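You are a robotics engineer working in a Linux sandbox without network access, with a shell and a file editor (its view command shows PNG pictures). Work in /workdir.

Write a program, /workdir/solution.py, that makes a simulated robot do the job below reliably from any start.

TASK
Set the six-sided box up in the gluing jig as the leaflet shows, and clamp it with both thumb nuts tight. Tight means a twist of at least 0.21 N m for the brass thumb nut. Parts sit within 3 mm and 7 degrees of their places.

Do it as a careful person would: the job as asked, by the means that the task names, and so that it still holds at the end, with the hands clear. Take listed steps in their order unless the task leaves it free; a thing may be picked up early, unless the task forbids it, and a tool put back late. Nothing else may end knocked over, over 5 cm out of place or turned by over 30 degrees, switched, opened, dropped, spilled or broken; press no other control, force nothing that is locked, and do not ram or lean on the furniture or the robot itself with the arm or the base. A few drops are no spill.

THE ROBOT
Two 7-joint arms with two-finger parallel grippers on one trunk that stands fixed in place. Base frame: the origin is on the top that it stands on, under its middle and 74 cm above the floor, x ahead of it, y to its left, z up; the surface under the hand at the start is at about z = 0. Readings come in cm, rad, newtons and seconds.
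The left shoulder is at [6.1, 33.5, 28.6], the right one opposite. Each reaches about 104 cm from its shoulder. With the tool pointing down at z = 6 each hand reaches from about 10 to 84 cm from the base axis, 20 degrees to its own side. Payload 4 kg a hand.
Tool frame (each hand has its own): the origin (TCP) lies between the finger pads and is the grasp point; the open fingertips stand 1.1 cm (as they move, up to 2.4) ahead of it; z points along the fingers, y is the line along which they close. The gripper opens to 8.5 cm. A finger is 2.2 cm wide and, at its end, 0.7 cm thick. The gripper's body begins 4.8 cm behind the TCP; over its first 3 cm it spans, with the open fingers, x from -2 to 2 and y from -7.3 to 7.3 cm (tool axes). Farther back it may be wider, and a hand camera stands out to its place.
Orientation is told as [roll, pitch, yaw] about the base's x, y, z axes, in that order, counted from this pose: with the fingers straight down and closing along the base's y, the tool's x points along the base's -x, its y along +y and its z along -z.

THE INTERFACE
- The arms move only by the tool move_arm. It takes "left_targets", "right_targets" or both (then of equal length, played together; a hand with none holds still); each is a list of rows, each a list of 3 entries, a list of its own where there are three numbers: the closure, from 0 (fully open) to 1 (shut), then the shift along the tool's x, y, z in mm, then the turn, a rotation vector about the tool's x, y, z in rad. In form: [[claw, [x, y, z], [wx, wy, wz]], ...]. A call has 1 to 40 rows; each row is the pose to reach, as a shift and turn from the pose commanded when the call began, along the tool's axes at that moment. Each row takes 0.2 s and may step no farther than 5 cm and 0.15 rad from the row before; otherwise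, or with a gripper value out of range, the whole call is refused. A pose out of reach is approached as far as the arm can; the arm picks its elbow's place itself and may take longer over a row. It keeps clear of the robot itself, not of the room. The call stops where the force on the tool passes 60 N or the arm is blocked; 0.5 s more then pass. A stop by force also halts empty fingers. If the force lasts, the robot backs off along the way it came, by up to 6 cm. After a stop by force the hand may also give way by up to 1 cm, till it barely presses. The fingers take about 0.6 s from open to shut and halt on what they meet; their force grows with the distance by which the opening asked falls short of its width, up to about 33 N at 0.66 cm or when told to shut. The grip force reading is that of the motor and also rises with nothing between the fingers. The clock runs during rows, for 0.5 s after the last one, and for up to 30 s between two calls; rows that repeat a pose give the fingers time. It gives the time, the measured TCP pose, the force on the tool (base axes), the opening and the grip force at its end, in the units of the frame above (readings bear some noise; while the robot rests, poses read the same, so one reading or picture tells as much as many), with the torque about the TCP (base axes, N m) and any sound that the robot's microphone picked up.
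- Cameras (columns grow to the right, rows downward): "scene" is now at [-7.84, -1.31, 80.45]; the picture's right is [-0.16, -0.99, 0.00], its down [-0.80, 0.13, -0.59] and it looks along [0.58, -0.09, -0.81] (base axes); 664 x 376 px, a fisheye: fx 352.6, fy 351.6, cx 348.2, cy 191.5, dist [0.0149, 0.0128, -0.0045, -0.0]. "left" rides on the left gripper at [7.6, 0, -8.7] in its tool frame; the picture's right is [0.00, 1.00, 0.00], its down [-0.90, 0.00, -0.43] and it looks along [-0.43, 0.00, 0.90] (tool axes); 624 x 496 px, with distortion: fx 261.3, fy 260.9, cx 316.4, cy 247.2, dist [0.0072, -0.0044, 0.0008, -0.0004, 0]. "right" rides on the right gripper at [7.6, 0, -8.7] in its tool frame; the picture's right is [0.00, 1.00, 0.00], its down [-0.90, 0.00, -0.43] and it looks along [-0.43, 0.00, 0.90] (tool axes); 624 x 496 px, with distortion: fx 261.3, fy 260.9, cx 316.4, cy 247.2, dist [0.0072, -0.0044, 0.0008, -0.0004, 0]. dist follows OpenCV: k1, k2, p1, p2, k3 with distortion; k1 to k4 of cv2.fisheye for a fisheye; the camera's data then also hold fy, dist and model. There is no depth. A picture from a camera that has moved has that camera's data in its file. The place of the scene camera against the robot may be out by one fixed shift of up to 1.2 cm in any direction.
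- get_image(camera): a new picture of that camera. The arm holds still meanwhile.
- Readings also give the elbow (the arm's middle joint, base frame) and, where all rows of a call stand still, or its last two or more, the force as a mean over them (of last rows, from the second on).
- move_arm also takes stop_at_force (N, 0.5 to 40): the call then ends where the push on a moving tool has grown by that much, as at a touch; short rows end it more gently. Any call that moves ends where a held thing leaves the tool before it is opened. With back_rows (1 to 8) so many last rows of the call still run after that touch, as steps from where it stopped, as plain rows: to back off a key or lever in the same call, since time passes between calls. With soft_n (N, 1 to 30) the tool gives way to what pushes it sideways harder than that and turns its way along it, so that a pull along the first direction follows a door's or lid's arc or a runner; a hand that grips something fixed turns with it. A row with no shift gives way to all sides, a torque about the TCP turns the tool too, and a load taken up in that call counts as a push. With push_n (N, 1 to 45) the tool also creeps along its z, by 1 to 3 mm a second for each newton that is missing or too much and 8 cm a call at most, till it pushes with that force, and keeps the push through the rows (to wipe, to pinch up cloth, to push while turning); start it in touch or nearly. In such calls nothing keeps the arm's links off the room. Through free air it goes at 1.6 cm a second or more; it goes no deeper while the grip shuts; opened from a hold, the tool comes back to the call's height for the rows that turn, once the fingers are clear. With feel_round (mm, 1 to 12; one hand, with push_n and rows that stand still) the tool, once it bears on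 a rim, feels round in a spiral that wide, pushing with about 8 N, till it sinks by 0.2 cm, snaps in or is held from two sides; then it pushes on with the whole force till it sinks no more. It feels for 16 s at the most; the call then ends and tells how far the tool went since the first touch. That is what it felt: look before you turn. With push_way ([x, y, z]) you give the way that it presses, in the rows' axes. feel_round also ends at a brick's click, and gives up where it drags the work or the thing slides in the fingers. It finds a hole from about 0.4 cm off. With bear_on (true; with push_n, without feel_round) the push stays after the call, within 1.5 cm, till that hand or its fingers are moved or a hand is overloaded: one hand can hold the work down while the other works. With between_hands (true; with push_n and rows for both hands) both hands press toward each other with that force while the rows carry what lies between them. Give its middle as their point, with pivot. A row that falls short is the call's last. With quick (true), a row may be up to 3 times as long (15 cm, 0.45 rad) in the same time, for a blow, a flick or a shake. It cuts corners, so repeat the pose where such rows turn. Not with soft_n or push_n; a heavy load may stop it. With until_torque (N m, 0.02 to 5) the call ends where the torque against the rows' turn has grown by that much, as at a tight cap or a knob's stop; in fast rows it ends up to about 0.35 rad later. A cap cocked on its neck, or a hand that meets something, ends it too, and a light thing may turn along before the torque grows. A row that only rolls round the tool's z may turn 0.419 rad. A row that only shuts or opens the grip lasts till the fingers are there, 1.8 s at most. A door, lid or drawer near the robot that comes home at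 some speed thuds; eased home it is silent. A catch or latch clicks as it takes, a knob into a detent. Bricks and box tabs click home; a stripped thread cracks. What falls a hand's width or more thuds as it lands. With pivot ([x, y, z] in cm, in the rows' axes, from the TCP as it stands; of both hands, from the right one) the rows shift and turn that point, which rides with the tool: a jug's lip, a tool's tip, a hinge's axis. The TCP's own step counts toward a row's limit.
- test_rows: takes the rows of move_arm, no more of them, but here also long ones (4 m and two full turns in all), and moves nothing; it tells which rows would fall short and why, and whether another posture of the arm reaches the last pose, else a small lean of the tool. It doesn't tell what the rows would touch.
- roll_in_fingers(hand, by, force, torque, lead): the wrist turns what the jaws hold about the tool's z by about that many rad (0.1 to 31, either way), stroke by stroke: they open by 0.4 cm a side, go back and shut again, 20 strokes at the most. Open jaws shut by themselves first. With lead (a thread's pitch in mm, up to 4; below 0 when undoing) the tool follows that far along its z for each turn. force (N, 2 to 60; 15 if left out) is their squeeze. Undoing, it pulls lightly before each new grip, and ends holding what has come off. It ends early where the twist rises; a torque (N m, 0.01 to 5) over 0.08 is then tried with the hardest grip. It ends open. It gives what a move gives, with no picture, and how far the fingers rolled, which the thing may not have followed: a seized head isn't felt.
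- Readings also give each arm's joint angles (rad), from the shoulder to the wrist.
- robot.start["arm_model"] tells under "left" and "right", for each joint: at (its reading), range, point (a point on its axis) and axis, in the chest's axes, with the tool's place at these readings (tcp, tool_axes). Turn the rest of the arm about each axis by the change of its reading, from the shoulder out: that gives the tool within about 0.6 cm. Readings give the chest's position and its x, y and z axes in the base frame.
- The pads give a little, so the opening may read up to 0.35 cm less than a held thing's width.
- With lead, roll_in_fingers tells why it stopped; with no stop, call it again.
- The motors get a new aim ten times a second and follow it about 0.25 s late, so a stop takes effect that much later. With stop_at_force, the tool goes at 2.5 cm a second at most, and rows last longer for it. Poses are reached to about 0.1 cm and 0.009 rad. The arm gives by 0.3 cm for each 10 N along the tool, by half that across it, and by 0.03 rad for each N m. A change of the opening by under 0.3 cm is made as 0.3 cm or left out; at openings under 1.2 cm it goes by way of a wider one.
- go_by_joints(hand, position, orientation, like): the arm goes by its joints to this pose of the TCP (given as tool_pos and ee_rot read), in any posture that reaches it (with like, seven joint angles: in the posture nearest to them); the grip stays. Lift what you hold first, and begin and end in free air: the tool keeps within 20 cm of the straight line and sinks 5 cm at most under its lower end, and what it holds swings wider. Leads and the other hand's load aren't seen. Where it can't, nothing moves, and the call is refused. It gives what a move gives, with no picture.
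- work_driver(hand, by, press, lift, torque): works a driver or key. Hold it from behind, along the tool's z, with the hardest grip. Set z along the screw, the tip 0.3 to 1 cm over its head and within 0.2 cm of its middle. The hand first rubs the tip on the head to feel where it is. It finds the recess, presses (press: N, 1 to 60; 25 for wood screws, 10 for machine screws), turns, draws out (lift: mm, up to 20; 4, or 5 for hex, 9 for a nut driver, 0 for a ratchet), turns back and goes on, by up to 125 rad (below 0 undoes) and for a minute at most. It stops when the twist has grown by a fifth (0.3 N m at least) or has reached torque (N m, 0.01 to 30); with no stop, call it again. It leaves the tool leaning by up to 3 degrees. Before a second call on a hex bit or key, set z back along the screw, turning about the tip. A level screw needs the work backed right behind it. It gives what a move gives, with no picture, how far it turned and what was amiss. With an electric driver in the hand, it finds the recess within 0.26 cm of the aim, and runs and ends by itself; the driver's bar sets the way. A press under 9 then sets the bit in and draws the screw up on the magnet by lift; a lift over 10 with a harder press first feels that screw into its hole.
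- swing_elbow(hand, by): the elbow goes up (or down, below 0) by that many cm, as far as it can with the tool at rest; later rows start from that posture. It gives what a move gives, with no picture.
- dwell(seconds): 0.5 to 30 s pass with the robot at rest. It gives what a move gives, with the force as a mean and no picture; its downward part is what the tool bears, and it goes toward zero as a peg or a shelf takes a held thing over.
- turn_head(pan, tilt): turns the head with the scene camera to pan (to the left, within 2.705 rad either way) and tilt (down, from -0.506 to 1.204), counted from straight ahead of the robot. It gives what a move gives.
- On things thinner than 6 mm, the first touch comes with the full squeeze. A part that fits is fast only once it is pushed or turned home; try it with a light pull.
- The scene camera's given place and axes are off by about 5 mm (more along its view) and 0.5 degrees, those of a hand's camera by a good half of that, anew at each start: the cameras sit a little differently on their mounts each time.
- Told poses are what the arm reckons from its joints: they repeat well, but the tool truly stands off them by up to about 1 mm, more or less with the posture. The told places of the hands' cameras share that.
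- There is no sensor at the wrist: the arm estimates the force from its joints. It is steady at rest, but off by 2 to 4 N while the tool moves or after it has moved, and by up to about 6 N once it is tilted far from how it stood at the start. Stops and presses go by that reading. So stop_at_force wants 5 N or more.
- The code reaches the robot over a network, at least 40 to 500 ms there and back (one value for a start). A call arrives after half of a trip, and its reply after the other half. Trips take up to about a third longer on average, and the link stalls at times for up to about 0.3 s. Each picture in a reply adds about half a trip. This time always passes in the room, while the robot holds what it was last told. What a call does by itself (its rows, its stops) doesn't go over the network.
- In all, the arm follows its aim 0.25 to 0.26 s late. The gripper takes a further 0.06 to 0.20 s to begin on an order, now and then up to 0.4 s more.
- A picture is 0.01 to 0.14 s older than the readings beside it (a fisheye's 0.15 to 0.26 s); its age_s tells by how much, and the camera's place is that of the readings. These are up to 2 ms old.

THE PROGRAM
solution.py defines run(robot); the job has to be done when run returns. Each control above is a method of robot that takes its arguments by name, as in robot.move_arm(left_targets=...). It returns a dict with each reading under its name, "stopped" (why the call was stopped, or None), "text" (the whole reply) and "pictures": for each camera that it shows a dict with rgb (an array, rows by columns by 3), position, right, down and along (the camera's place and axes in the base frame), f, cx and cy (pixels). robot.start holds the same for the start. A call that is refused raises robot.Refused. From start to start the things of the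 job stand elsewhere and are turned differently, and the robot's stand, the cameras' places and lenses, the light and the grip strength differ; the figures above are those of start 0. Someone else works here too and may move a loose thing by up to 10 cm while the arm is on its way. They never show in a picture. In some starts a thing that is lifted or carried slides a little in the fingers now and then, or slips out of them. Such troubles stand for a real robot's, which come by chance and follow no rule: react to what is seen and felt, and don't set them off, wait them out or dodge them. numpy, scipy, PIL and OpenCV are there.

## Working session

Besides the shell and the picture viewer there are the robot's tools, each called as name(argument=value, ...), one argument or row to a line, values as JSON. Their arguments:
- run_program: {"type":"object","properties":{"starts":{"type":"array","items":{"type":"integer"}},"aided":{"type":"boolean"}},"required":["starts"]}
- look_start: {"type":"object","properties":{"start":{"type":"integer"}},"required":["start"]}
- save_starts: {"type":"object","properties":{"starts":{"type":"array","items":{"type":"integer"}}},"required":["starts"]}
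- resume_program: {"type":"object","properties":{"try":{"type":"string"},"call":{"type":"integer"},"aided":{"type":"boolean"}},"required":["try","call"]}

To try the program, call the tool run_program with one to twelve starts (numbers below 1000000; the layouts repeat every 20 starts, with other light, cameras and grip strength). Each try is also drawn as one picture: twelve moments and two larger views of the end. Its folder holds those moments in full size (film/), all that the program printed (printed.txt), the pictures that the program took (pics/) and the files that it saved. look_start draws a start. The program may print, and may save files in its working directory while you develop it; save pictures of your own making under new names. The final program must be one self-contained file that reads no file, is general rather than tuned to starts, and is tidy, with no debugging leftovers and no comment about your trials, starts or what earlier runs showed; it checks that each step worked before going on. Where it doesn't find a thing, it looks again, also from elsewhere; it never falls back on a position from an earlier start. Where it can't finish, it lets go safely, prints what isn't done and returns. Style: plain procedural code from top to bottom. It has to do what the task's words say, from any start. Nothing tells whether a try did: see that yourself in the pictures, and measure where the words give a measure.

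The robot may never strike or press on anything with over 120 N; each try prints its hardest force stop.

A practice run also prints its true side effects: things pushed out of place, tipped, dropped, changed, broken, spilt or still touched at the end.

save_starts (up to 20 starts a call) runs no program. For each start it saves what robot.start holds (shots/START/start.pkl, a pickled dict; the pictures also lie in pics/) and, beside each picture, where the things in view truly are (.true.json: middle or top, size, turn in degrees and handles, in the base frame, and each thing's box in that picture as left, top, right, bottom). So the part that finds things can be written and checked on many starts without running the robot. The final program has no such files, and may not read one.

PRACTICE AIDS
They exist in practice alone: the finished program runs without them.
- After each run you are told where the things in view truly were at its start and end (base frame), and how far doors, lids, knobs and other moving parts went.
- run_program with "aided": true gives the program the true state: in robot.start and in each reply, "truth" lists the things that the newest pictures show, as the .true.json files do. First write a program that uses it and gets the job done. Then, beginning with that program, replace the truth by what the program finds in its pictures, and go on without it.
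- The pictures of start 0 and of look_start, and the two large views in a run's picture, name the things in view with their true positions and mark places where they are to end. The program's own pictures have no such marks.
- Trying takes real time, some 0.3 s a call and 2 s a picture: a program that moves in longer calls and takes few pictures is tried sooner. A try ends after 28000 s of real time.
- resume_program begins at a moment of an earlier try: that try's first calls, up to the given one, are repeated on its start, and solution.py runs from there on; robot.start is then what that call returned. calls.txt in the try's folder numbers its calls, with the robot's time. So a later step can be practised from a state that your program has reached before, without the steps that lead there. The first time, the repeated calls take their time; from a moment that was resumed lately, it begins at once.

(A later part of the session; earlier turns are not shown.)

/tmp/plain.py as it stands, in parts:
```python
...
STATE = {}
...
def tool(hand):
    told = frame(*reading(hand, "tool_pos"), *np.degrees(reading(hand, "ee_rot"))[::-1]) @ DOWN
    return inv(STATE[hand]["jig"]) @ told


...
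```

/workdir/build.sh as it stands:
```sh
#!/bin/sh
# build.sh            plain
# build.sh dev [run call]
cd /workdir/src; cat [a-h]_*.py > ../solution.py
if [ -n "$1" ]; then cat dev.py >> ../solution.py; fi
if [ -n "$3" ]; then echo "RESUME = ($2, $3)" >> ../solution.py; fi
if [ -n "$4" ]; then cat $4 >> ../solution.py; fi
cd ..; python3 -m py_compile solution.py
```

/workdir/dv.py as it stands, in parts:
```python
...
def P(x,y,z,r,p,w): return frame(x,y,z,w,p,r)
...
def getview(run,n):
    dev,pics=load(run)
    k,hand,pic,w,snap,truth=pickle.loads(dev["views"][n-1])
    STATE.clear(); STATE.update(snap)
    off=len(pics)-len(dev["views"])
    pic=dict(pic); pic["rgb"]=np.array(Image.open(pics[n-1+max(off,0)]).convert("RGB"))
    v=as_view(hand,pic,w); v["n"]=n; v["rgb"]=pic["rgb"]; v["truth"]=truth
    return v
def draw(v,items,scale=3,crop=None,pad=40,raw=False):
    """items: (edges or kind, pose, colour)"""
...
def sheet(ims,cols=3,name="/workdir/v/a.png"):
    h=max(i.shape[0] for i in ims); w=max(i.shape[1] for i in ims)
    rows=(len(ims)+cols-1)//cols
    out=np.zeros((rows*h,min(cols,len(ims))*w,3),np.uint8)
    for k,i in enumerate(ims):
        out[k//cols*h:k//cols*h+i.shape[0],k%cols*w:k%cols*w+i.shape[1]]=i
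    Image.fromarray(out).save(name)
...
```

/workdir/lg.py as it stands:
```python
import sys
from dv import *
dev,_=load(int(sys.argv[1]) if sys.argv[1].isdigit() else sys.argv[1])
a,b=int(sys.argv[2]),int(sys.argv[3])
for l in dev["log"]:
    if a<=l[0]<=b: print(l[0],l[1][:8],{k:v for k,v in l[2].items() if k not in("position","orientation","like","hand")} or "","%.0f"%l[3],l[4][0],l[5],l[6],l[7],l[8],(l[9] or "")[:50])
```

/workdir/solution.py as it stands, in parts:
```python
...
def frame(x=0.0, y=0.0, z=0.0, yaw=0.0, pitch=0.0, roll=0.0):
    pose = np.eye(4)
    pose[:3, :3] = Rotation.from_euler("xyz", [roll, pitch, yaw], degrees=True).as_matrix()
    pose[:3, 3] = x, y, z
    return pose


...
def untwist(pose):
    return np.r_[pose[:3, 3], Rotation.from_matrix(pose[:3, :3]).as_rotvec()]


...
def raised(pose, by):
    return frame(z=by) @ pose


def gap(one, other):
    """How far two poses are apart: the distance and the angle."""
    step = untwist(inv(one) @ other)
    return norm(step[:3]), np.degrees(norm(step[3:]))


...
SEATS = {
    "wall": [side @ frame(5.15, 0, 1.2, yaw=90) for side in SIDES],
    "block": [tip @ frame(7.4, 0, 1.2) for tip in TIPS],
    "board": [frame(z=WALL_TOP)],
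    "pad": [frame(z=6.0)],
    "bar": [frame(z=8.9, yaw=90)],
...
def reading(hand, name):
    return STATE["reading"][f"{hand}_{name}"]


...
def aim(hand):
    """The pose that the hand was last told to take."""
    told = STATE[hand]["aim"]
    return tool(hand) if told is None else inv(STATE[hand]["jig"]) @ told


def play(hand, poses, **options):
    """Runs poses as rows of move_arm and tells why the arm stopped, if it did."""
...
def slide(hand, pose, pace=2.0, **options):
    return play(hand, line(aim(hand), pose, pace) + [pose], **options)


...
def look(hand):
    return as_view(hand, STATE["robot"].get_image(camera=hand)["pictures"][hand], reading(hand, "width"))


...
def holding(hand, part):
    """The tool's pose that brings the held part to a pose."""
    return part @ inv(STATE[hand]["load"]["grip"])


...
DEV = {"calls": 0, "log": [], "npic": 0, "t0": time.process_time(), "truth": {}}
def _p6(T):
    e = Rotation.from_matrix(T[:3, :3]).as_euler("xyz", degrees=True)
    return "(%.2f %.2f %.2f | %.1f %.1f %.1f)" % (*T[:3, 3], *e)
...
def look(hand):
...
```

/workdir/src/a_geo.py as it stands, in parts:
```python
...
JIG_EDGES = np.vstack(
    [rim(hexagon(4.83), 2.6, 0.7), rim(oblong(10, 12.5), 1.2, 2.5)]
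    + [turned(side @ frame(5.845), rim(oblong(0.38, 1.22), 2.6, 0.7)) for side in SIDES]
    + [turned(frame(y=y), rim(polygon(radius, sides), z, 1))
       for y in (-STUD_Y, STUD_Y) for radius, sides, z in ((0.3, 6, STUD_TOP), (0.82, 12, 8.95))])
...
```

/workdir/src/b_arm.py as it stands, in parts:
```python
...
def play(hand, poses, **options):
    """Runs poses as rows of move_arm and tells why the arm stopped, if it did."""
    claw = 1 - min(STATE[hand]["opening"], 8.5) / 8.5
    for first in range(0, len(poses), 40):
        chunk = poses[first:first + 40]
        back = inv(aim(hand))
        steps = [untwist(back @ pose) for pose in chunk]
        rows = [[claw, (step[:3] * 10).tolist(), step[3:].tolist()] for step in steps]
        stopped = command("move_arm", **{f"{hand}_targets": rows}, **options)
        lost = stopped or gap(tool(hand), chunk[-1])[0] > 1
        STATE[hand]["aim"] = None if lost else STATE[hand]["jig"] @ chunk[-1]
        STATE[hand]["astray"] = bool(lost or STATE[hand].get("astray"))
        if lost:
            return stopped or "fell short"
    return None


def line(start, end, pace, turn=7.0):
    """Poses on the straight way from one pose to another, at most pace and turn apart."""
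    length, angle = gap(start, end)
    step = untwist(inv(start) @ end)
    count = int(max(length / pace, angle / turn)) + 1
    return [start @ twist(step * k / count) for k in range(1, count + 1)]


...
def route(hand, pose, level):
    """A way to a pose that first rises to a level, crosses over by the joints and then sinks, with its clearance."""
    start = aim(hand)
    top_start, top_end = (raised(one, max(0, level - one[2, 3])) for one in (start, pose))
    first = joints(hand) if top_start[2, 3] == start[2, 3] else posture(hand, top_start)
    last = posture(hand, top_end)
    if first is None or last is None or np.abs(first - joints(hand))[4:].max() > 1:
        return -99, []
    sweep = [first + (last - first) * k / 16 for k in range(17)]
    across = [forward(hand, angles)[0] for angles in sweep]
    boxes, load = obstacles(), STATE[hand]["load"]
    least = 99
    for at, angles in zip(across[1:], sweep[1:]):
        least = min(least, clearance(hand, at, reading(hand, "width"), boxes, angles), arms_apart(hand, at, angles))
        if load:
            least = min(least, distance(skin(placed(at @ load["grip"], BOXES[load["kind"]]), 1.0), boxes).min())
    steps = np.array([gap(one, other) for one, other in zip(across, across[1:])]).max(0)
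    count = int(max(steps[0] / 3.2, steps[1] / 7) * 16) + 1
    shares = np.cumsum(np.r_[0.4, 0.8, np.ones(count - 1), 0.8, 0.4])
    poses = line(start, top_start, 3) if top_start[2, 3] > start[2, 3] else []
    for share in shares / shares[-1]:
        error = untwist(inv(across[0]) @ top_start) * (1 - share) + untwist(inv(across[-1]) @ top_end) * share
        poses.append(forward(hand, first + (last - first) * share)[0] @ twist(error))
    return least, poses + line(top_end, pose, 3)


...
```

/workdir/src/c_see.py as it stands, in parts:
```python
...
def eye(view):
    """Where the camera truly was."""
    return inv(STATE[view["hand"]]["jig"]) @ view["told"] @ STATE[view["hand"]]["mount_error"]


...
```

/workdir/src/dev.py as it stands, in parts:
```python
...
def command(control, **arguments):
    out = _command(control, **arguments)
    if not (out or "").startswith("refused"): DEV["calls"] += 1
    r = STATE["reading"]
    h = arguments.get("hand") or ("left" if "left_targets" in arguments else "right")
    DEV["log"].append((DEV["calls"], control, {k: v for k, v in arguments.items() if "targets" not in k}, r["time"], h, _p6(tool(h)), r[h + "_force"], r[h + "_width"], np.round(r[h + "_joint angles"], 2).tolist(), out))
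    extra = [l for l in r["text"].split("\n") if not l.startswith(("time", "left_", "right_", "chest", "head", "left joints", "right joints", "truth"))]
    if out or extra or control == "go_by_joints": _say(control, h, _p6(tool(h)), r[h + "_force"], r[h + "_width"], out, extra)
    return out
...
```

```bash
cd /workdir; sed -i 's/    extra = \[l for l in r\["text"\].split("\\n") if not l.startswith((/    extra = [l for l in r["text"].split("\\n") if l != out and not l.startswith((/; s/r\[h + "_width"\], out, extra)/r[h + "_width"], (out or "")[:70], extra or "")/' src/dev.py; grep -v move_arm runs/006_start0/printed.txt | tail -8| cut -c1-200; python3 lg.py 6 56 90
```

```text
[48 130s] plan wall cost 0.1 part (-6.02 19.38 0.60 | 0.1 -0.0 89.3) grip (0.00 0.00 5.34 | 0.0 0.0 0.0)
[50 134s] look_again wall pic 16 support 0.77 at (-6.07 19.53 0.59 | 0.1 -0.0 90.0) moved 0.15 0.7
[56 145s] pick wall True width 0.29
[58 150s] measure_grip True pic 17 support 0.90 change in part frame (-0.13 0.00 -0.00 | 0.0 0.3 -0.0)
[60 154s] jig_in pic 18 support 0.87 at (-0.01 0.01 0.00 | 0.0 0.0 0.1)
[83 189s] lower_into False off (-0.37 -0.02 1.74 | 0.0 0.5 -0.3) force [1.1, -2.6, -0.8]
Not done: wall
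[83 189s] cpu 7
56 move_arm  145 l (-6.08 19.52 12.96 | 179.9 0.1 -90.0) [4.0, -0.1, -0.6] 0.29 [0.43, 0.32, -0.28, 2.17, 0.14, 0.66, 0.76] 
57 move_arm  150 l (-0.03 0.01 18.23 | 179.8 0.2 -0.1) [1.9, 2.0, 0.5] 0.29 [0.92, 0.56, 0.04, 1.52, -0.03, 1.06, -0.87] 
59 move_arm  154 l (4.82 2.86 13.47 | 179.9 0.3 -60.0) [1.9, -0.2, 0.2] 0.29 [0.65, 0.66, -0.22, 1.53, 0.16, 0.97, 0.13] 
61 move_arm  155 l (4.81 2.93 9.65 | 179.9 0.3 -60.0) [0.9, -0.7, 1.6] 0.29 [0.65, 0.71, -0.21, 1.57, 0.18, 0.88, 0.12] 
62 move_arm {'stop_at_force': 10} 157 l (4.77 2.91 8.18 | 179.9 0.3 -60.0) [0.8, 1.4, 1.3] 0.29 [0.66, 0.74, -0.21, 1.58, 0.18, 0.84, 0.11] 
63 move_arm {'stop_at_force': 10} 158 l (4.35 2.68 8.18 | 179.9 0.3 -60.0) [2.2, 1.2, 1.0] 0.29 [0.67, 0.73, -0.21, 1.59, 0.18, 0.84, 0.1] 
64 move_arm {'stop_at_force': 10} 160 l (4.44 2.58 7.76 | 179.9 0.7 -60.0) [1.0, 1.3, 0.7] 0.29 [0.67, 0.74, -0.2, 1.58, 0.18, 0.84, 0.1] stopped in row 7 (left hand): the force on the too
65 move_arm  161 l (4.43 2.68 8.27 | 179.9 0.7 -60.0) [0.9, 0.3, 1.5] 0.29 [0.67, 0.74, -0.21, 1.58, 0.18, 0.86, 0.1] 
66 move_arm {'stop_at_force': 10} 162 l (4.30 2.85 8.29 | 180.0 -0.0 -59.9) [0.8, -1.3, 0.3] 0.29 [0.66, 0.73, -0.21, 1.6, 0.18, 0.83, 0.1] 
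67 move_arm {'stop_at_force': 10} 164 l (4.37 2.80 7.72 | 180.0 -0.0 -59.9) [3.2, 1.5, 1.3] 0.29 [0.67, 0.74, -0.21, 1.6, 0.19, 0.82, 0.1] stopped in row 7 (left hand): the force on the too
68 move_arm  166 l (4.28 2.85 8.20 | 180.0 -0.0 -59.9) [2.9, 1.9, 2.6] 0.29 [0.66, 0.73, -0.21, 1.6, 0.18, 0.83, 0.1] 
69 move_arm {'stop_at_force': 10} 167 l (4.36 2.59 8.19 | -179.7 0.3 -60.0) [3.7, 0.8, 0.3] 0.29 [0.68, 0.73, -0.2, 1.59, 0.19, 0.84, 0.09] 
70 move_arm {'stop_at_force': 10} 169 l (4.40 2.61 7.66 | -179.7 0.3 -60.0) [0.9, 0.8, 0.8] 0.29 [0.68, 0.74, -0.2, 1.59, 0.19, 0.83, 0.09] stopped in row 7 (left hand): the force on the too
71 move_arm  170 l (4.39 2.59 8.24 | -179.7 0.3 -60.0) [1.9, 1.3, -0.8] 0.29 [0.67, 0.73, -0.2, 1.59, 0.19, 0.84, 0.09] 
72 move_arm {'stop_at_force': 10} 171 l (4.33 2.63 8.24 | 179.6 0.3 -60.0) [1.9, -0.1, 1.8] 0.29 [0.66, 0.73, -0.21, 1.59, 0.18, 0.84, 0.1] 
73 move_arm {'stop_at_force': 10} 173 l (4.39 2.63 7.64 | 179.9 0.4 -59.8) [0.9, 1.0, 2.5] 0.29 [0.67, 0.74, -0.2, 1.59, 0.19, 0.83, 0.09] stopped in row 7 (left hand): the force on the too
74 move_arm  174 l (4.34 2.58 8.22 | 179.9 0.4 -59.8) [0.4, -0.9, 0.0] 0.29 [0.67, 0.74, -0.21, 1.58, 0.18, 0.85, 0.1] 
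75 move_arm {'stop_at_force': 10} 176 l (4.34 2.70 8.20 | 179.9 0.4 -59.8) [1.1, -0.6, -0.2] 0.29 [0.67, 0.73, -0.21, 1.58, 0.18, 0.85, 0.1] 
76 move_arm {'stop_at_force': 10} 178 l (4.38 2.71 7.60 | 179.9 0.4 -59.6) [2.1, 0.2, 2.1] 0.29 [0.67, 0.74, -0.2, 1.59, 0.19, 0.83, 0.1] stopped in row 7 (left hand): the force on the too
77 move_arm  179 l (4.38 2.65 8.21 | 179.9 0.3 -60.2) [1.4, 0.4, -1.0] 0.29 [0.67, 0.74, -0.21, 1.59, 0.19, 0.84, 0.1] 
78 move_arm {'stop_at_force': 10} 180 l (4.33 2.79 8.28 | 179.9 0.3 -60.2) [1.6, -0.5, 0.1] 0.29 [0.66, 0.73, -0.21, 1.59, 0.19, 0.84, 0.1] 
79 move_arm {'stop_at_force': 10} 182 l (4.35 2.77 7.57 | 179.9 0.7 -60.3) [0.6, 0.7, -0.4] 0.29 [0.67, 0.74, -0.21, 1.59, 0.19, 0.84, 0.1] stopped in row 8 (left hand): the force on the too
80 move_arm  184 l (4.37 2.85 8.26 | -179.7 0.3 -60.3) [1.8, -0.1, 0.9] 0.29 [0.67, 0.73, -0.2, 1.6, 0.19, 0.84, 0.1] 
81 move_arm {'stop_at_force': 10} 185 l (4.43 2.52 8.29 | 180.0 -0.1 -60.2) [3.8, 0.0, 2.5] 0.29 [0.67, 0.73, -0.21, 1.59, 0.19, 0.84, 0.1] 
82 move_arm {'stop_at_force': 10} 187 l (4.55 2.41 7.33 | 180.0 -0.1 -60.2) [1.5, 1.4, -0.3] 0.29 [0.67, 0.75, -0.21, 1.59, 0.19, 0.82, 0.1] stopped in row 10 (left hand): the force on the to
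83 move_arm  189 l (4.58 2.40 8.25 | 180.0 -0.1 -60.2) [1.1, -2.6, -0.8] 0.29 [0.67, 0.74, -0.21, 1.58, 0.19, 0.84, 0.1] 
```

```bash
cd /workdir && ls runs/006_start0/film | head -20; cat > x.py <<'EOF'
from dv import *
ims=[]
v=getview(6,17); ims.append(draw(v,[("wall",tool("left")@STATE["left"]["load"]["grip"],G)],5))
v=getview(6,18); ims.append(draw(v,[("wall",tool("left")@STATE["left"]["load"]["grip"],G),(JIG_EDGES[JIG_EDGES[:,2]==2.6],np.eye(4),R)],4,pad=20))
v=getview(6,16); ims.append(draw(v,[("wall",P(-6.07,19.53,.6,0,0,90),G)],5,pad=20))
sheet(ims,3)
EOF
python3 x.py
```

```text
00_0s.png
01_15s.png
02_30s.png
03_52s.png
04_69s.png
05_82s.png
06_98s.png
07_116s.png
08_134s.png
09_158s.png
10_178s.png
11_189s.png
```

View /workdir/v/a.png

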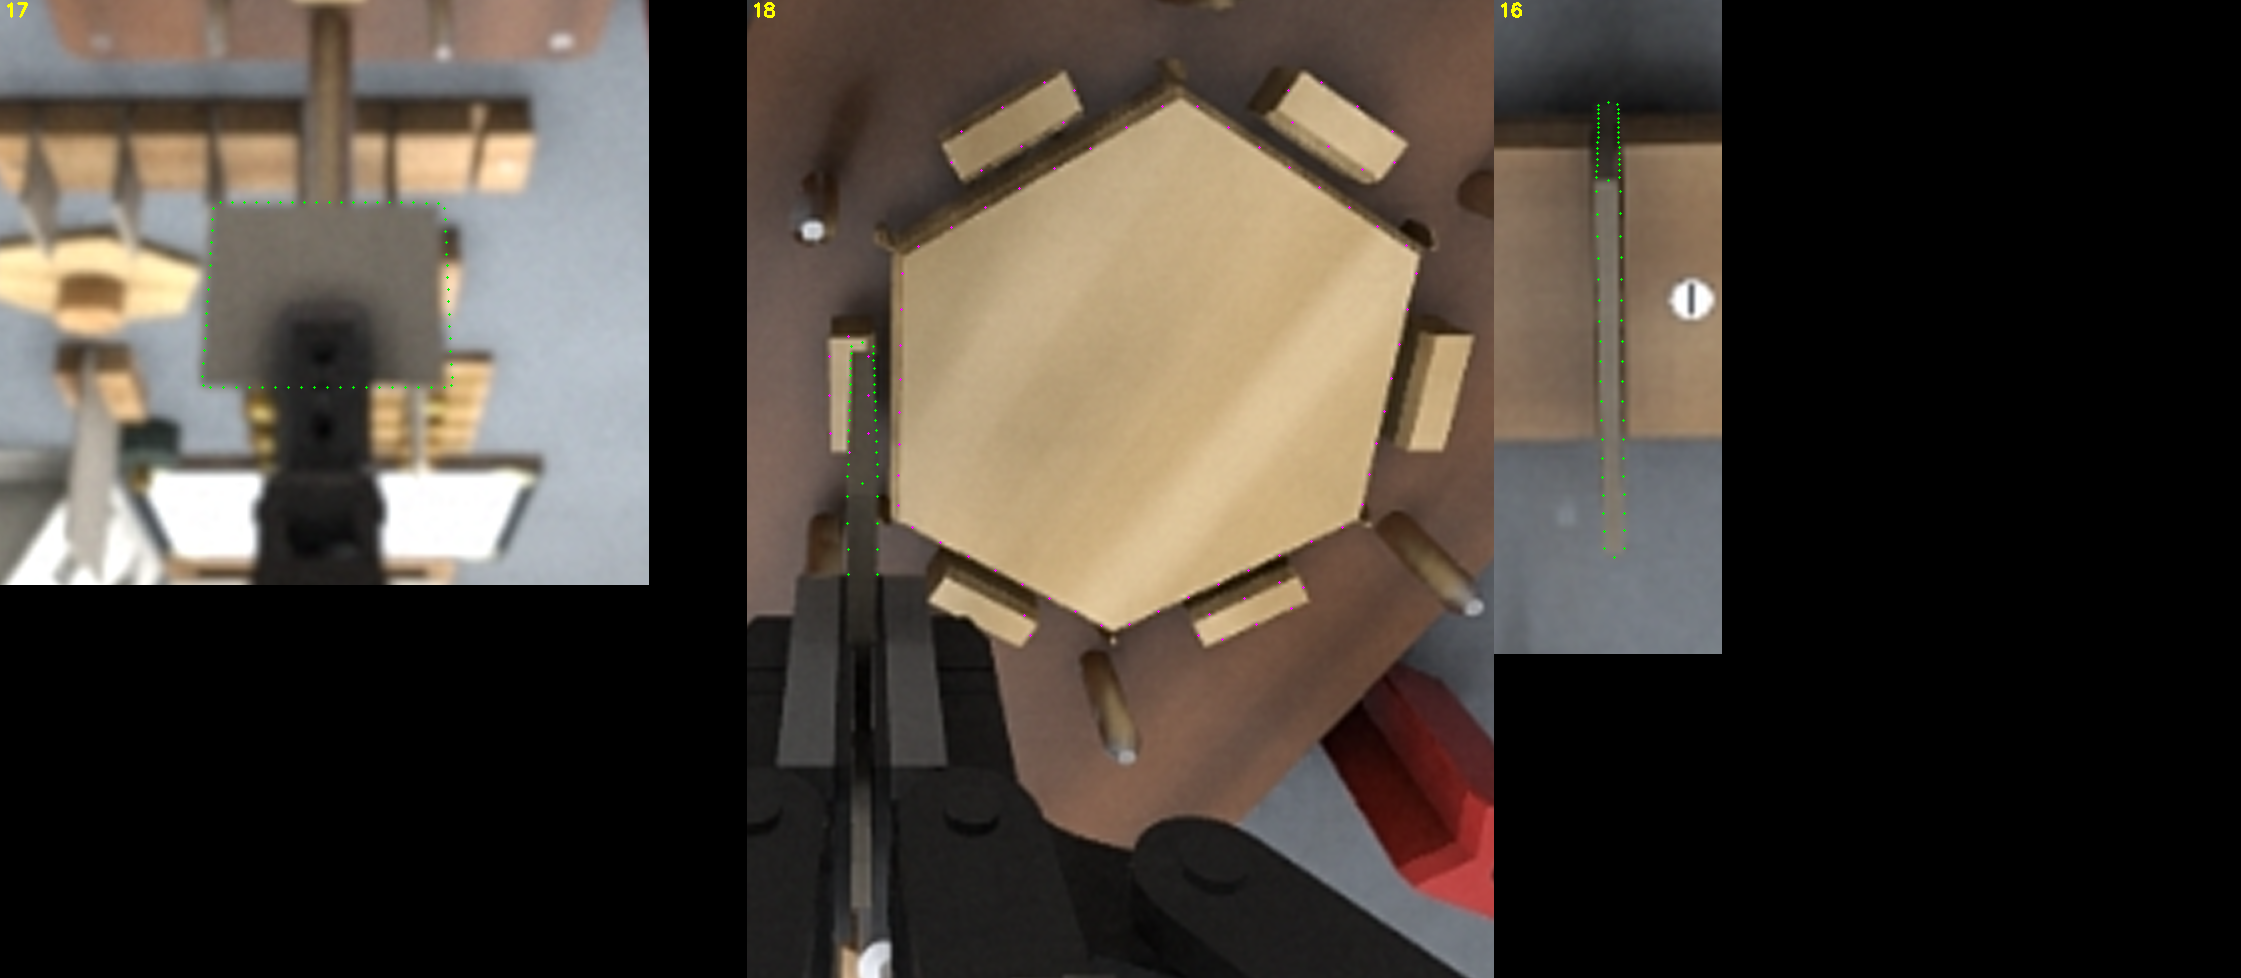

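View /workdir/runs/006_start0/film.png

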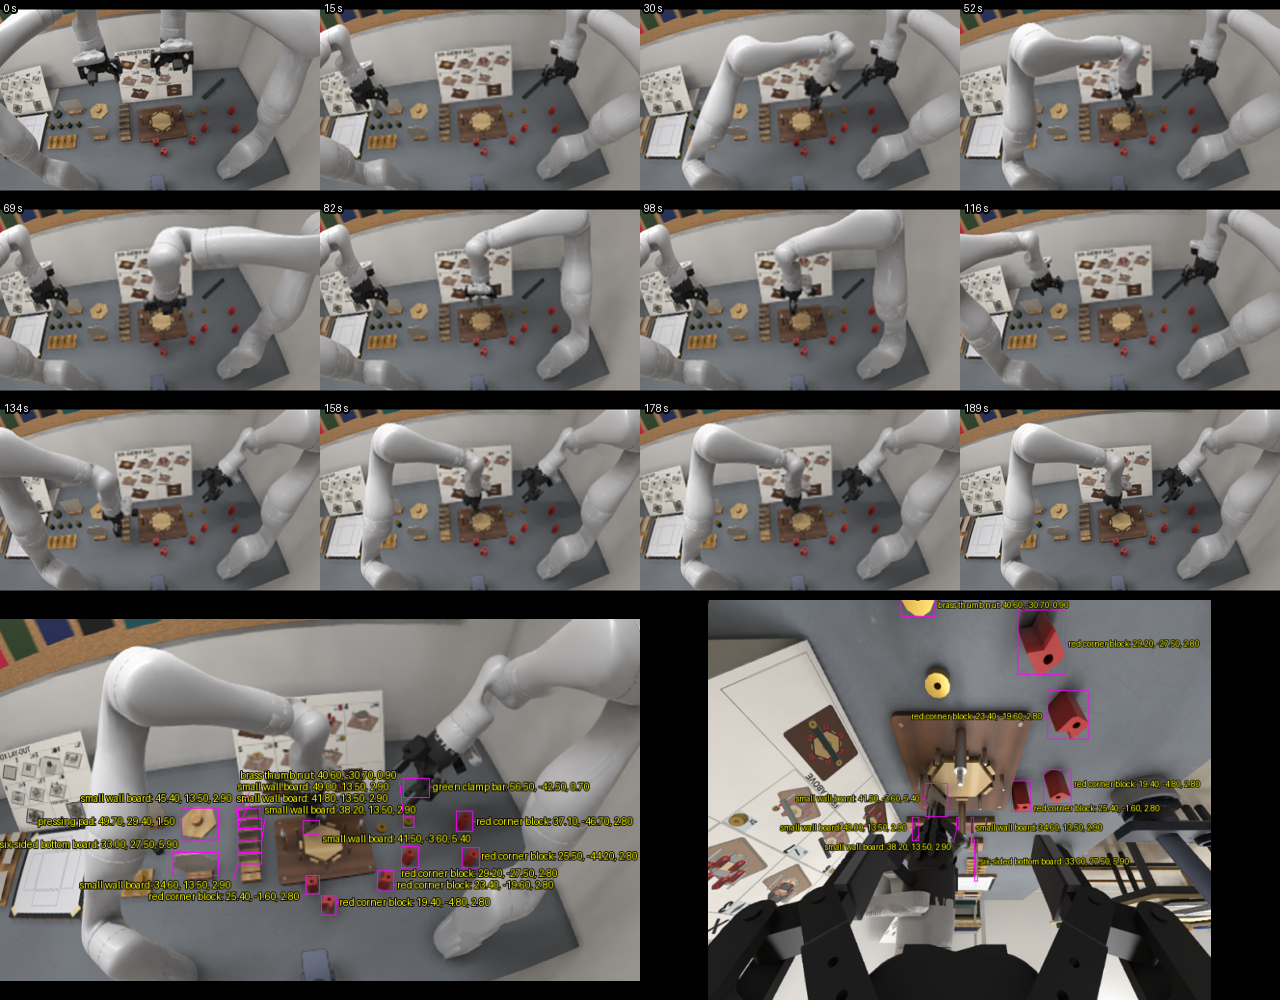

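```bash
cd /workdir && cat > exp1.py <<'EOF'
def from_view(robot, run, n):
    import glob
    dev = pickle.load(open(glob.glob("/workdir/runs/%03d_*/dev.pkl" % run)[0], "rb"))
    STATE.clear(); STATE.update(pickle.loads(dev["views"][n-1])[4], robot=robot)
def run(robot):
    from_view(robot, 6, 18)
    h = "left"
    load = STATE[h]["load"]
    load["grip"] = load["grip"] @ frame(0.13, 0, 0, pitch=-0.3)
    goal = frame(-0.01, 0.01) @ SEATS["wall"][0]
    if (inv(goal) @ tool(h) @ load["grip"])[0, 0] < 0: goal = goal @ frame(yaw=180)
    def off(): return _p6(inv(goal) @ tool(h) @ load["grip"]) + str(reading(h, "force")) + str(reading(h, "ft_torque"))
    for dx, dy in ((0, 0), (0.12, 0), (-0.12, 0), (0, 0.12), (0, -0.12), (0.2, 0.1), (-0.2, -0.1)):
        slide(h, holding(h, goal @ frame(dx, dy, 1.6)), 0.5)
        print("TRY", dx, dy, off())
        play(h, [aim(h)] * 3, push_n=8, feel_round=3)
        STATE[h]["aim"] = None
        print("  ->", off())
        look("right")
        slide(h, raised(tool(h), 2), 0.4)
        look(h)
    pickle.dump({k: DEV.get(k) for k in ("log", "views", "marks")}, open("dev.pkl", "wb"))
EOF
./build.sh dev 6 60 exp1.py; cat exp1.py >> solution.py; tail -3 solution.py
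```

```text
        slide(h, raised(tool(h), 2), 0.4)
        look(h)
    pickle.dump({k: DEV.get(k) for k in ("log", "views", "marks")}, open("dev.pkl", "wb"))cat: exp1.py: No such file or directory
```

resume_program(
  try="006_start0",
  call=60,
  aided=true,
)

```text
start 0: the program ran to its end; ended at 298 s after 35 calls; force stops 0; side effects: hex wall is still touched; picture: runs/007_start0/film.png
truly, at the start (base frame, cm): small wall board middle [31.0, 13.5, 2.9], turned -90.0 degrees; small wall board middle [34.6, 13.5, 2.9], turned -90.0 degrees; small wall board middle [38.2, 13.5, 2.9], turned -90.0 degrees; small wall board middle [41.8, 13.5, 2.9], turned -90.0 degrees; small wall board middle [45.4, 13.5, 2.9], turned -90.0 degrees; small wall board middle [49.0, 13.5, 2.9], turned -90.0 degrees; red corner block middle [19.4, -4.8, 2.8], turned -33.0 degrees; red corner block middle [37.1, -46.7, 2.8], turned 114.0 degrees; red corner block middle [29.2, -27.5, 2.8], turned 129.0 degrees; red corner block middle [25.4, -1.6, 2.8], turned -174.0 degrees; red corner block middle [25.5, -44.2, 2.8], turned 141.0 degrees; red corner block middle [23.4, -19.6, 2.8], turned -117.0 degrees; six-sided bottom board middle [33.0, 27.5, 5.9], turned -180.0 degrees; pressing pad middle [49.7, 29.4, 1.5], turned 166.0 degrees; green clamp bar middle [56.5, -42.5, 0.7], turned -54.0 degrees; brass thumb nut middle [40.6, -30.7, 0.9], turned 72.0 degrees
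truly, at the end (base frame, cm): small wall board middle [40.5, -3.2, 5.7], turned -59.0 degrees; small wall board middle [34.6, 13.5, 2.9], turned -90.0 degrees; small wall board middle [38.2, 13.5, 2.9], turned -90.0 degrees; small wall board middle [41.8, 13.5, 2.9], turned -90.0 degrees; small wall board middle [45.4, 13.5, 2.9], turned -90.0 degrees; small wall board middle [49.0, 13.5, 2.9], turned -90.0 degrees; red corner block middle [19.4, -4.8, 2.8], turned -33.0 degrees; red corner block middle [37.1, -46.7, 2.8], turned 114.0 degrees; red corner block middle [29.2, -27.5, 2.8], turned 129.0 degrees; red corner block middle [25.4, -1.6, 2.8], turned -174.0 degrees; red corner block middle [25.5, -44.2, 2.8], turned 141.0 degrees; red corner block middle [23.4, -19.6, 2.8], turned -117.0 degrees; six-sided bottom board middle [33.0, 27.5, 5.9], turned -180.0 degrees; pressing pad middle [49.7, 29.4, 1.5], turned 166.0 degrees; green clamp bar middle [56.5, -42.5, 0.7], turned -54.0 degrees; brass thumb nut middle [40.6, -30.7, 0.9], turned 72.0 degrees
TRY 0 0 (0.06 0.04 1.60 | 0.1 -0.2 0.0)[1.5, 1.6, 1.2][-0.27, 0.2, 0.08]
[2 175s] move_arm left (4.31 2.67 6.46 | -179.1 -1.2 -59.2) [0.2, -2.7, 8.6] 0.29  ['the left tool went since the first touch: [-0.11, 0.11, 0.01]']
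  -> (0.05 -0.01 -0.05 | -0.9 1.2 0.8)[0.2, -2.7, 8.6][0.1, -0.29, -0.03]
TRY 0.12 0 (0.44 0.10 1.29 | 0.0 -0.3 -1.1)[2.5, -0.5, 5.8][0.05, 0.41, -0.06]
[7 196s] move_arm left (4.24 3.25 7.57 | 179.2 0.1 -61.6) [-1.3, -1.8, 9.9] 0.32  ['the left tool went since the first touch: [0.08, 0.37, -0.22]']
  -> (0.70 -0.08 1.07 | 0.8 -0.1 -1.6)[-1.3, -1.8, 9.9][-0.43, 0.2, -0.08]
TRY -0.12 0 (0.20 -0.25 1.34 | -0.6 -0.4 0.1)[1.8, 1.2, 3.4][-0.17, 0.25, 0.07]
[12 217s] move_arm left (4.13 2.92 7.49 | -179.2 0.8 -59.9) [2.1, -1.2, 6.7] 0.29  ['the left tool went since the first touch: [-0.41, 0.07, -0.34]']
  -> (0.54 0.04 0.99 | -0.8 -0.8 0.1)[2.1, -1.2, 6.7][0.18, 0.35, 0.16]
TRY 0 0.12 (0.00 0.15 1.23 | 0.1 0.1 1.3)[3.1, 0.8, 0.8][-0.18, 0.46, 0.06]
[17 230s] move_arm left (4.50 2.40 6.90 | -179.6 -0.9 -61.1) [0.7, 2.1, 1.8] 0.32 stopped in row 3 (left hand): it sank and bears again, or is held from ['the left tool went since the first touch: [0.1, -0.13, -0.58]']
  -> (-0.26 0.01 0.39 | -0.4 0.9 -1.1)[0.7, 2.1, 1.8][-0.28, 0.03, 0.22]
TRY 0 -0.12 (0.02 -0.11 1.59 | 0.1 -0.2 -0.2)[2.6, 1.4, -0.4][-0.39, 0.41, 0.02]
[22 252s] move_arm left (4.51 2.54 7.11 | 179.8 -0.1 -59.6) [0.8, -1.2, 7.1] 0.32  ['the left tool went since the first touch: [-0.04, -0.01, -0.23]']
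  -> (-0.07 -0.01 0.60 | 0.2 0.2 0.4)[0.8, -1.2, 7.1][-0.13, 0.41, -0.03]
TRY 0.2 0.1 (0.41 0.01 1.12 | -0.2 -0.4 0.3)[2.0, 0.0, 1.6][-0.27, 0.27, -0.1]
[27 273s] move_arm left (4.50 2.57 6.95 | 179.9 -0.3 -60.7) [2.4, -3.5, 9.5] 0.32  ['the left tool went since the first touch: [0.18, -0.25, -0.19]']
  -> (-0.05 -0.02 0.44 | 0.1 0.3 -0.7)[2.4, -3.5, 9.5][-0.13, 0.45, -0.02]
TRY -0.2 -0.1 (0.11 -0.09 1.24 | -0.2 -0.4 0.2)[0.4, -0.7, 2.7][-0.23, 0.38, 0.08]
[32 295s] move_arm left (4.17 2.62 6.91 | -177.8 0.3 -59.0) [8.6, -0.4, 9.6] 0.32  ['the left tool went since the first touch: [-0.27, -0.11, -0.04]']
  -> (0.21 0.02 0.41 | -2.2 -0.3 1.0)[8.6, -0.4, 9.6][0.1, 0.18, -0.21]
```

```bash
cd /workdir && ls runs && grep -c "def from_view" solution.py && cat > x.py <<'EOF'
from dv import *
ims=[]
for n in (1,3,5,7,9,11,13):
    v=getview(7,n); ims.append(draw(v,[("wall",tool("left")@STATE["left"]["load"]["grip"],G)],5,pad=25))
sheet(ims,4)
EOF
python3 x.py; python3 lg.py 7 0 14
```

```text
002_start0
003_start0
004_start0
005_start0
006_start0
007_start0
1
1 move_arm  157 l (4.41 2.60 8.11 | 179.9 0.3 -60.0) [1.5, 1.6, 1.2] 0.29 [0.67, 0.74, -0.21, 1.58, 0.18, 0.84, 0.1] 
2 move_arm {'push_n': 8, 'feel_round': 3} 175 l (4.31 2.67 6.46 | -179.1 -1.2 -59.2) [0.2, -2.7, 8.6] 0.29 [0.68, 0.74, -0.19, 1.64, 0.2, 0.76, 0.07] 
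4 move_arm  177 l (4.05 2.95 7.95 | -179.1 -1.2 -60.2) [1.5, -1.7, -0.3] 0.29 [0.68, 0.71, -0.2, 1.64, 0.2, 0.78, 0.08] 
6 move_arm  179 l (4.16 2.88 7.80 | 180.0 0.3 -61.1) [2.5, -0.5, 5.8] 0.29 [0.66, 0.74, -0.21, 1.6, 0.19, 0.83, 0.11] 
7 move_arm {'push_n': 8, 'feel_round': 3} 196 l (4.24 3.25 7.57 | 179.2 0.1 -61.6) [-1.3, -1.8, 9.9] 0.32 [0.64, 0.74, -0.22, 1.61, 0.19, 0.82, 0.14] 
9 move_arm  198 l (4.31 3.64 9.09 | 179.9 0.3 -61.4) [2.1, 1.4, 1.6] 0.29 [0.64, 0.71, -0.22, 1.61, 0.19, 0.85, 0.13] 
11 move_arm  200 l (4.54 2.82 7.85 | -179.4 0.4 -59.9) [1.8, 1.2, 3.4] 0.29 [0.67, 0.74, -0.2, 1.59, 0.2, 0.83, 0.09] 
12 move_arm {'push_n': 8, 'feel_round': 3} 217 l (4.13 2.92 7.49 | -179.2 0.8 -59.9) [2.1, -1.2, 6.7] 0.29 [0.68, 0.74, -0.2, 1.6, 0.2, 0.83, 0.08] 
14 move_arm  219 l (4.11 2.93 9.16 | -179.2 0.9 -58.7) [1.2, 0.0, 2.2] 0.29 [0.68, 0.71, -0.2, 1.58, 0.19, 0.87, 0.07] 
```

View /workdir/v/a.png

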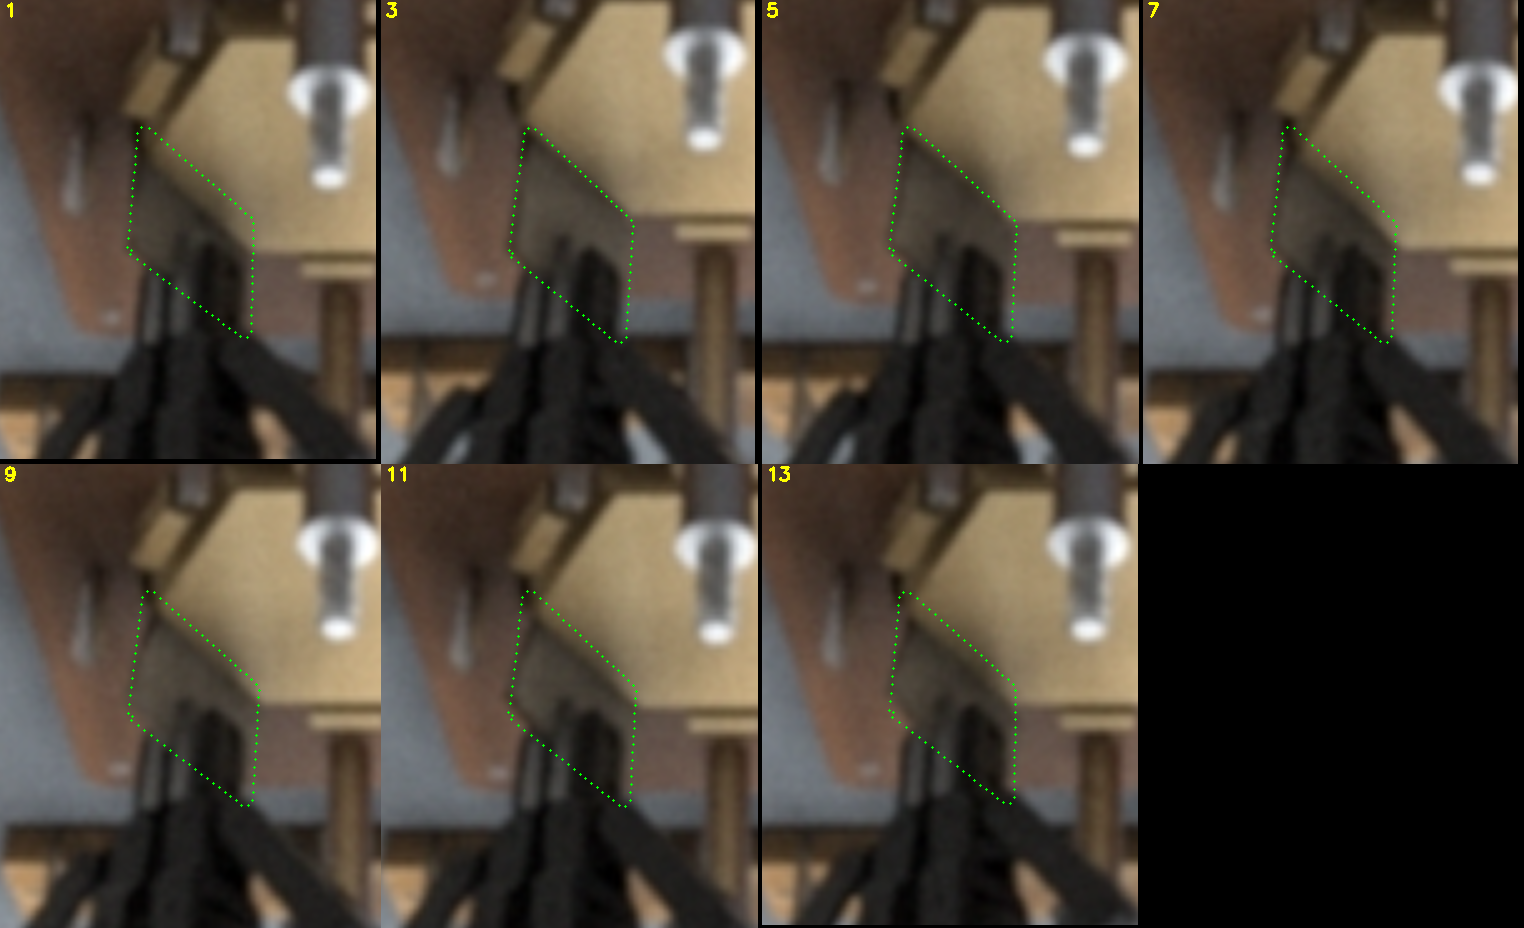

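```bash
cd /workdir && cat > ed.py <<'EOF'
def sub(path, old, new, cnt=1):
    s=open("/workdir/src/"+path).read()
    assert old in s, (path, old)
    open("/workdir/src/"+path,"w").write(s.replace(old,new,cnt))
EOF
python3 - <<'EOF'
import sys; sys.path.insert(0,"/workdir")
from ed import sub
sub("b_arm.py",'''        back = inv(aim(hand))
        steps = [untwist(back @ pose) for pose in chunk]
''','''        start = aim(hand)
        steps = [untwist(inv(start) @ pose) for pose in chunk]
''')
sub("b_arm.py",'''        lost = stopped or gap(tool(hand), chunk[-1])[0] > 1
        STATE[hand]["aim"] = None if lost else STATE[hand]["jig"] @ chunk[-1]
        STATE[hand]["astray"] = bool(lost or STATE[hand].get("astray"))
        if lost:
            return stopped or "fell short"
    return None
''','''        STATE[hand]["aim"] = STATE[hand]["jig"] @ chunk[-1]
        if stopped or gap(tool(hand), chunk[-1])[0] > 1:
            way = [pose for one, other in zip([start] + chunk, chunk) for pose in line(one, other, 0.03)] + [start]
            nearest = min(way, key=lambda pose: norm((pose - tool(hand))[:3, 3]))
            touched = stopped and "as much as was asked" in stopped
            STATE[hand].update(aim=STATE[hand]["jig"] @ nearest if touched else None, astray=True)
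            return stopped or "fell short"
    return None
''')
EOF
cat >> src/dev.py <<'EOF'
def from_view(robot, run, n):
    import glob
    dev = pickle.load(open(glob.glob("/workdir/runs/%03d_*/dev.pkl" % run)[0], "rb"))
    STATE.clear(); STATE.update(pickle.loads(dev["views"][n-1])[4], robot=robot)
def _dump():
    pickle.dump({k: DEV.get(k) for k in ("log", "views", "marks")}, open("dev.pkl", "wb"))
EOF
cat > exp1.py <<'EOF'
def run(robot):
    from_view(robot, 6, 18)
    h = "left"
    load = STATE[h]["load"]
    load["grip"] = load["grip"] @ frame(0.13, 0, 0, pitch=-0.3)
    goal = frame(-0.01, 0.01) @ SEATS["wall"][0]
    if (inv(goal) @ tool(h) @ load["grip"])[0, 0] < 0: goal = goal @ frame(yaw=180)
    def off(): return _p6(inv(goal) @ tool(h) @ load["grip"]) + str(reading(h, "force"))
    for dx, dy in ((0, 0), (0.05, 0), (0, 0.05), (0, -0.05), (-0.05, 0), (0.1, 0), (0, 0.1), (0, -0.1), (-0.1, 0), (0.15, 0), (0, 0.15), (0, -0.15), (-0.15, 0), (0.2, 0), (-0.2, 0), (0, 0)):
        slide(h, holding(h, goal @ frame(dx, dy, 2.6)), 0.5)
        slide(h, holding(h, goal @ frame(dx, dy, 1.6)), 0.3)
        a = off()
        s = slide(h, holding(h, goal @ frame(dx, dy, 0.5)), 0.07, stop_at_force=7)
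        print("TRY", dx, dy, a, "->", off(), "STOP" if s else "")
        slide(h, holding(h, goal @ frame(dx, dy, 2.6)), 0.4)
    look(h)
    _dump()
EOF
./build.sh dev; cat exp1.py >> solution.py
```

```text
(no output)
```

resume_program(
  try="006_start0",
  call=60,
  aided=true,
)

```text
start 0: the program ran to its end; ended at 277 s after 65 calls; force stops 0; side effects: hex wall is still touched; picture: runs/008_start0/film.png
truly, at the start (base frame, cm): small wall board middle [31.0, 13.5, 2.9], turned -90.0 degrees; small wall board middle [34.6, 13.5, 2.9], turned -90.0 degrees; small wall board middle [38.2, 13.5, 2.9], turned -90.0 degrees; small wall board middle [41.8, 13.5, 2.9], turned -90.0 degrees; small wall board middle [45.4, 13.5, 2.9], turned -90.0 degrees; small wall board middle [49.0, 13.5, 2.9], turned -90.0 degrees; red corner block middle [19.4, -4.8, 2.8], turned -33.0 degrees; red corner block middle [37.1, -46.7, 2.8], turned 114.0 degrees; red corner block middle [29.2, -27.5, 2.8], turned 129.0 degrees; red corner block middle [25.4, -1.6, 2.8], turned -174.0 degrees; red corner block middle [25.5, -44.2, 2.8], turned 141.0 degrees; red corner block middle [23.4, -19.6, 2.8], turned -117.0 degrees; six-sided bottom board middle [33.0, 27.5, 5.9], turned -180.0 degrees; pressing pad middle [49.7, 29.4, 1.5], turned 166.0 degrees; green clamp bar middle [56.5, -42.5, 0.7], turned -54.0 degrees; brass thumb nut middle [40.6, -30.7, 0.9], turned 72.0 degrees
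truly, at the end (base frame, cm): small wall board middle [41.5, -3.5, 6.2], turned -60.0 degrees; small wall board middle [34.6, 13.5, 2.9], turned -90.0 degrees; small wall board middle [38.2, 13.5, 2.9], turned -90.0 degrees; small wall board middle [41.8, 13.5, 2.9], turned -90.0 degrees; small wall board middle [45.4, 13.5, 2.9], turned -90.0 degrees; small wall board middle [49.0, 13.5, 2.9], turned -90.0 degrees; red corner block middle [19.4, -4.8, 2.8], turned -33.0 degrees; red corner block middle [37.1, -46.7, 2.8], turned 114.0 degrees; red corner block middle [29.2, -27.5, 2.8], turned 129.0 degrees; red corner block middle [25.4, -1.6, 2.8], turned -174.0 degrees; red corner block middle [25.5, -44.2, 2.8], turned 141.0 degrees; red corner block middle [23.4, -19.6, 2.8], turned -117.0 degrees; six-sided bottom board middle [33.0, 27.5, 5.9], turned -180.0 degrees; pressing pad middle [49.7, 29.4, 1.5], turned 166.0 degrees; green clamp bar middle [56.5, -42.5, 0.7], turned -54.0 degrees; brass thumb nut middle [40.6, -30.7, 0.9], turned 72.0 degrees
 left (4.33 2.52 7.81 | 179.9 0.1 -60.0) [2.3, 0.4, 2.0] 0.29 stopped in row 9 (left hand): the force on the tool changed by as much 
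TRY 0 0.1 (0.01 0.11 1.55 | 0.1 -0.1 0.0)[2.0, -0.2, 2.1] -> (0.02 0.15 1.30 | 0.1 -0.1 0.0)[2.3, 0.4, 2.0] STOP
[31 217s] move_arm left (4.48 2.61 7.80 | 179.9 0.1 -60.0) [1.3, -0.6, 2.3] 0.29 stopped in row 10 (left hand): the force on the tool changed by as muc 
TRY 0 -0.1 (0.04 -0.05 1.62 | 0.1 -0.1 0.0)[0.6, -0.8, 2.2] -> (0.02 -0.03 1.29 | 0.1 -0.1 0.0)[1.3, -0.6, 2.3] STOP
[35 224s] move_arm left (4.52 2.46 7.87 | 180.0 0.1 -60.0) [1.8, 0.5, 0.8] 0.29 stopped in row 11 (left hand): the force on the tool changed by as muc 
TRY -0.1 0 (-0.12 -0.01 1.62 | 0.1 -0.1 0.0)[3.1, 0.5, 1.5] -> (-0.13 0.00 1.36 | 0.0 -0.1 0.0)[1.8, 0.5, 0.8] STOP
[39 231s] move_arm left (4.35 2.67 7.83 | 179.9 0.1 -60.0) [1.8, 0.9, 3.8] 0.29 stopped in row 10 (left hand): the force on the tool changed by as muc 
TRY 0.15 0 (0.17 0.07 1.53 | 0.1 -0.1 0.0)[2.2, 0.1, 0.9] -> (0.14 0.06 1.32 | 0.1 -0.1 0.0)[1.8, 0.9, 3.8] STOP
[43 238s] move_arm left (4.27 2.50 7.86 | 179.9 0.1 -60.0) [-0.4, 0.0, 2.3] 0.29 stopped in row 11 (left hand): the force on the tool changed by as muc 
TRY 0 0.15 (0.02 0.21 1.60 | 0.1 -0.1 0.0)[1.4, 0.9, 2.5] -> (0.03 0.21 1.35 | 0.1 -0.1 0.0)[-0.4, 0.0, 2.3] STOP
TRY 0 -0.15 (0.02 -0.07 1.57 | 0.1 -0.1 0.0)[2.8, -0.8, -0.1] -> (0.03 -0.04 0.50 | 0.3 -0.2 0.0)[-2.1, 0.2, 3.1] 
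[51 254s] move_arm left (4.52 2.44 7.85 | 180.0 0.0 -60.0) [2.2, 2.8, 2.0] 0.29 stopped in row 9 (left hand): the force on the tool changed by as much 
TRY -0.15 0 (-0.18 0.03 1.54 | 0.0 -0.0 0.0)[3.1, 1.0, 0.5] -> (-0.15 0.01 1.34 | 0.0 -0.0 0.0)[2.2, 2.8, 2.0] STOP
[55 261s] move_arm left (4.36 2.74 7.86 | 179.9 0.1 -60.0) [2.3, -0.3, 1.8] 0.29 stopped in row 9 (left hand): the force on the tool changed by as much 
TRY 0.2 0 (0.22 0.02 1.55 | 0.1 -0.0 0.0)[1.2, 0.1, 0.4] -> (0.20 0.01 1.35 | 0.1 -0.1 0.0)[2.3, -0.3, 1.8] STOP
[59 268s] move_arm left (4.57 2.37 7.84 | 180.0 0.0 -60.0) [1.9, 0.1, 1.4] 0.29 stopped in row 11 (left hand): the force on the tool changed by as muc 
TRY -0.2 0 (-0.21 0.03 1.57 | 0.0 -0.0 0.0)[2.0, 0.0, 0.9] -> (-0.24 0.00 1.33 | 0.0 -0.0 0.0)[1.9, 0.1, 1.4] STOP
[63 275s] move_arm left (4.41 2.57 7.79 | 179.9 0.0 -60.0) [1.8, -1.2, -0.6] 0.29 stopped in row 11 (left hand): the force on the tool changed by as muc 
TRY 0 0 (0.04 0.05 1.59 | 0.1 -0.0 0.0)[1.9, -0.2, 0.0] -> (0.02 0.05 1.28 | 0.1 -0.0 0.0)[1.8, -1.2, -0.6] STOP
```

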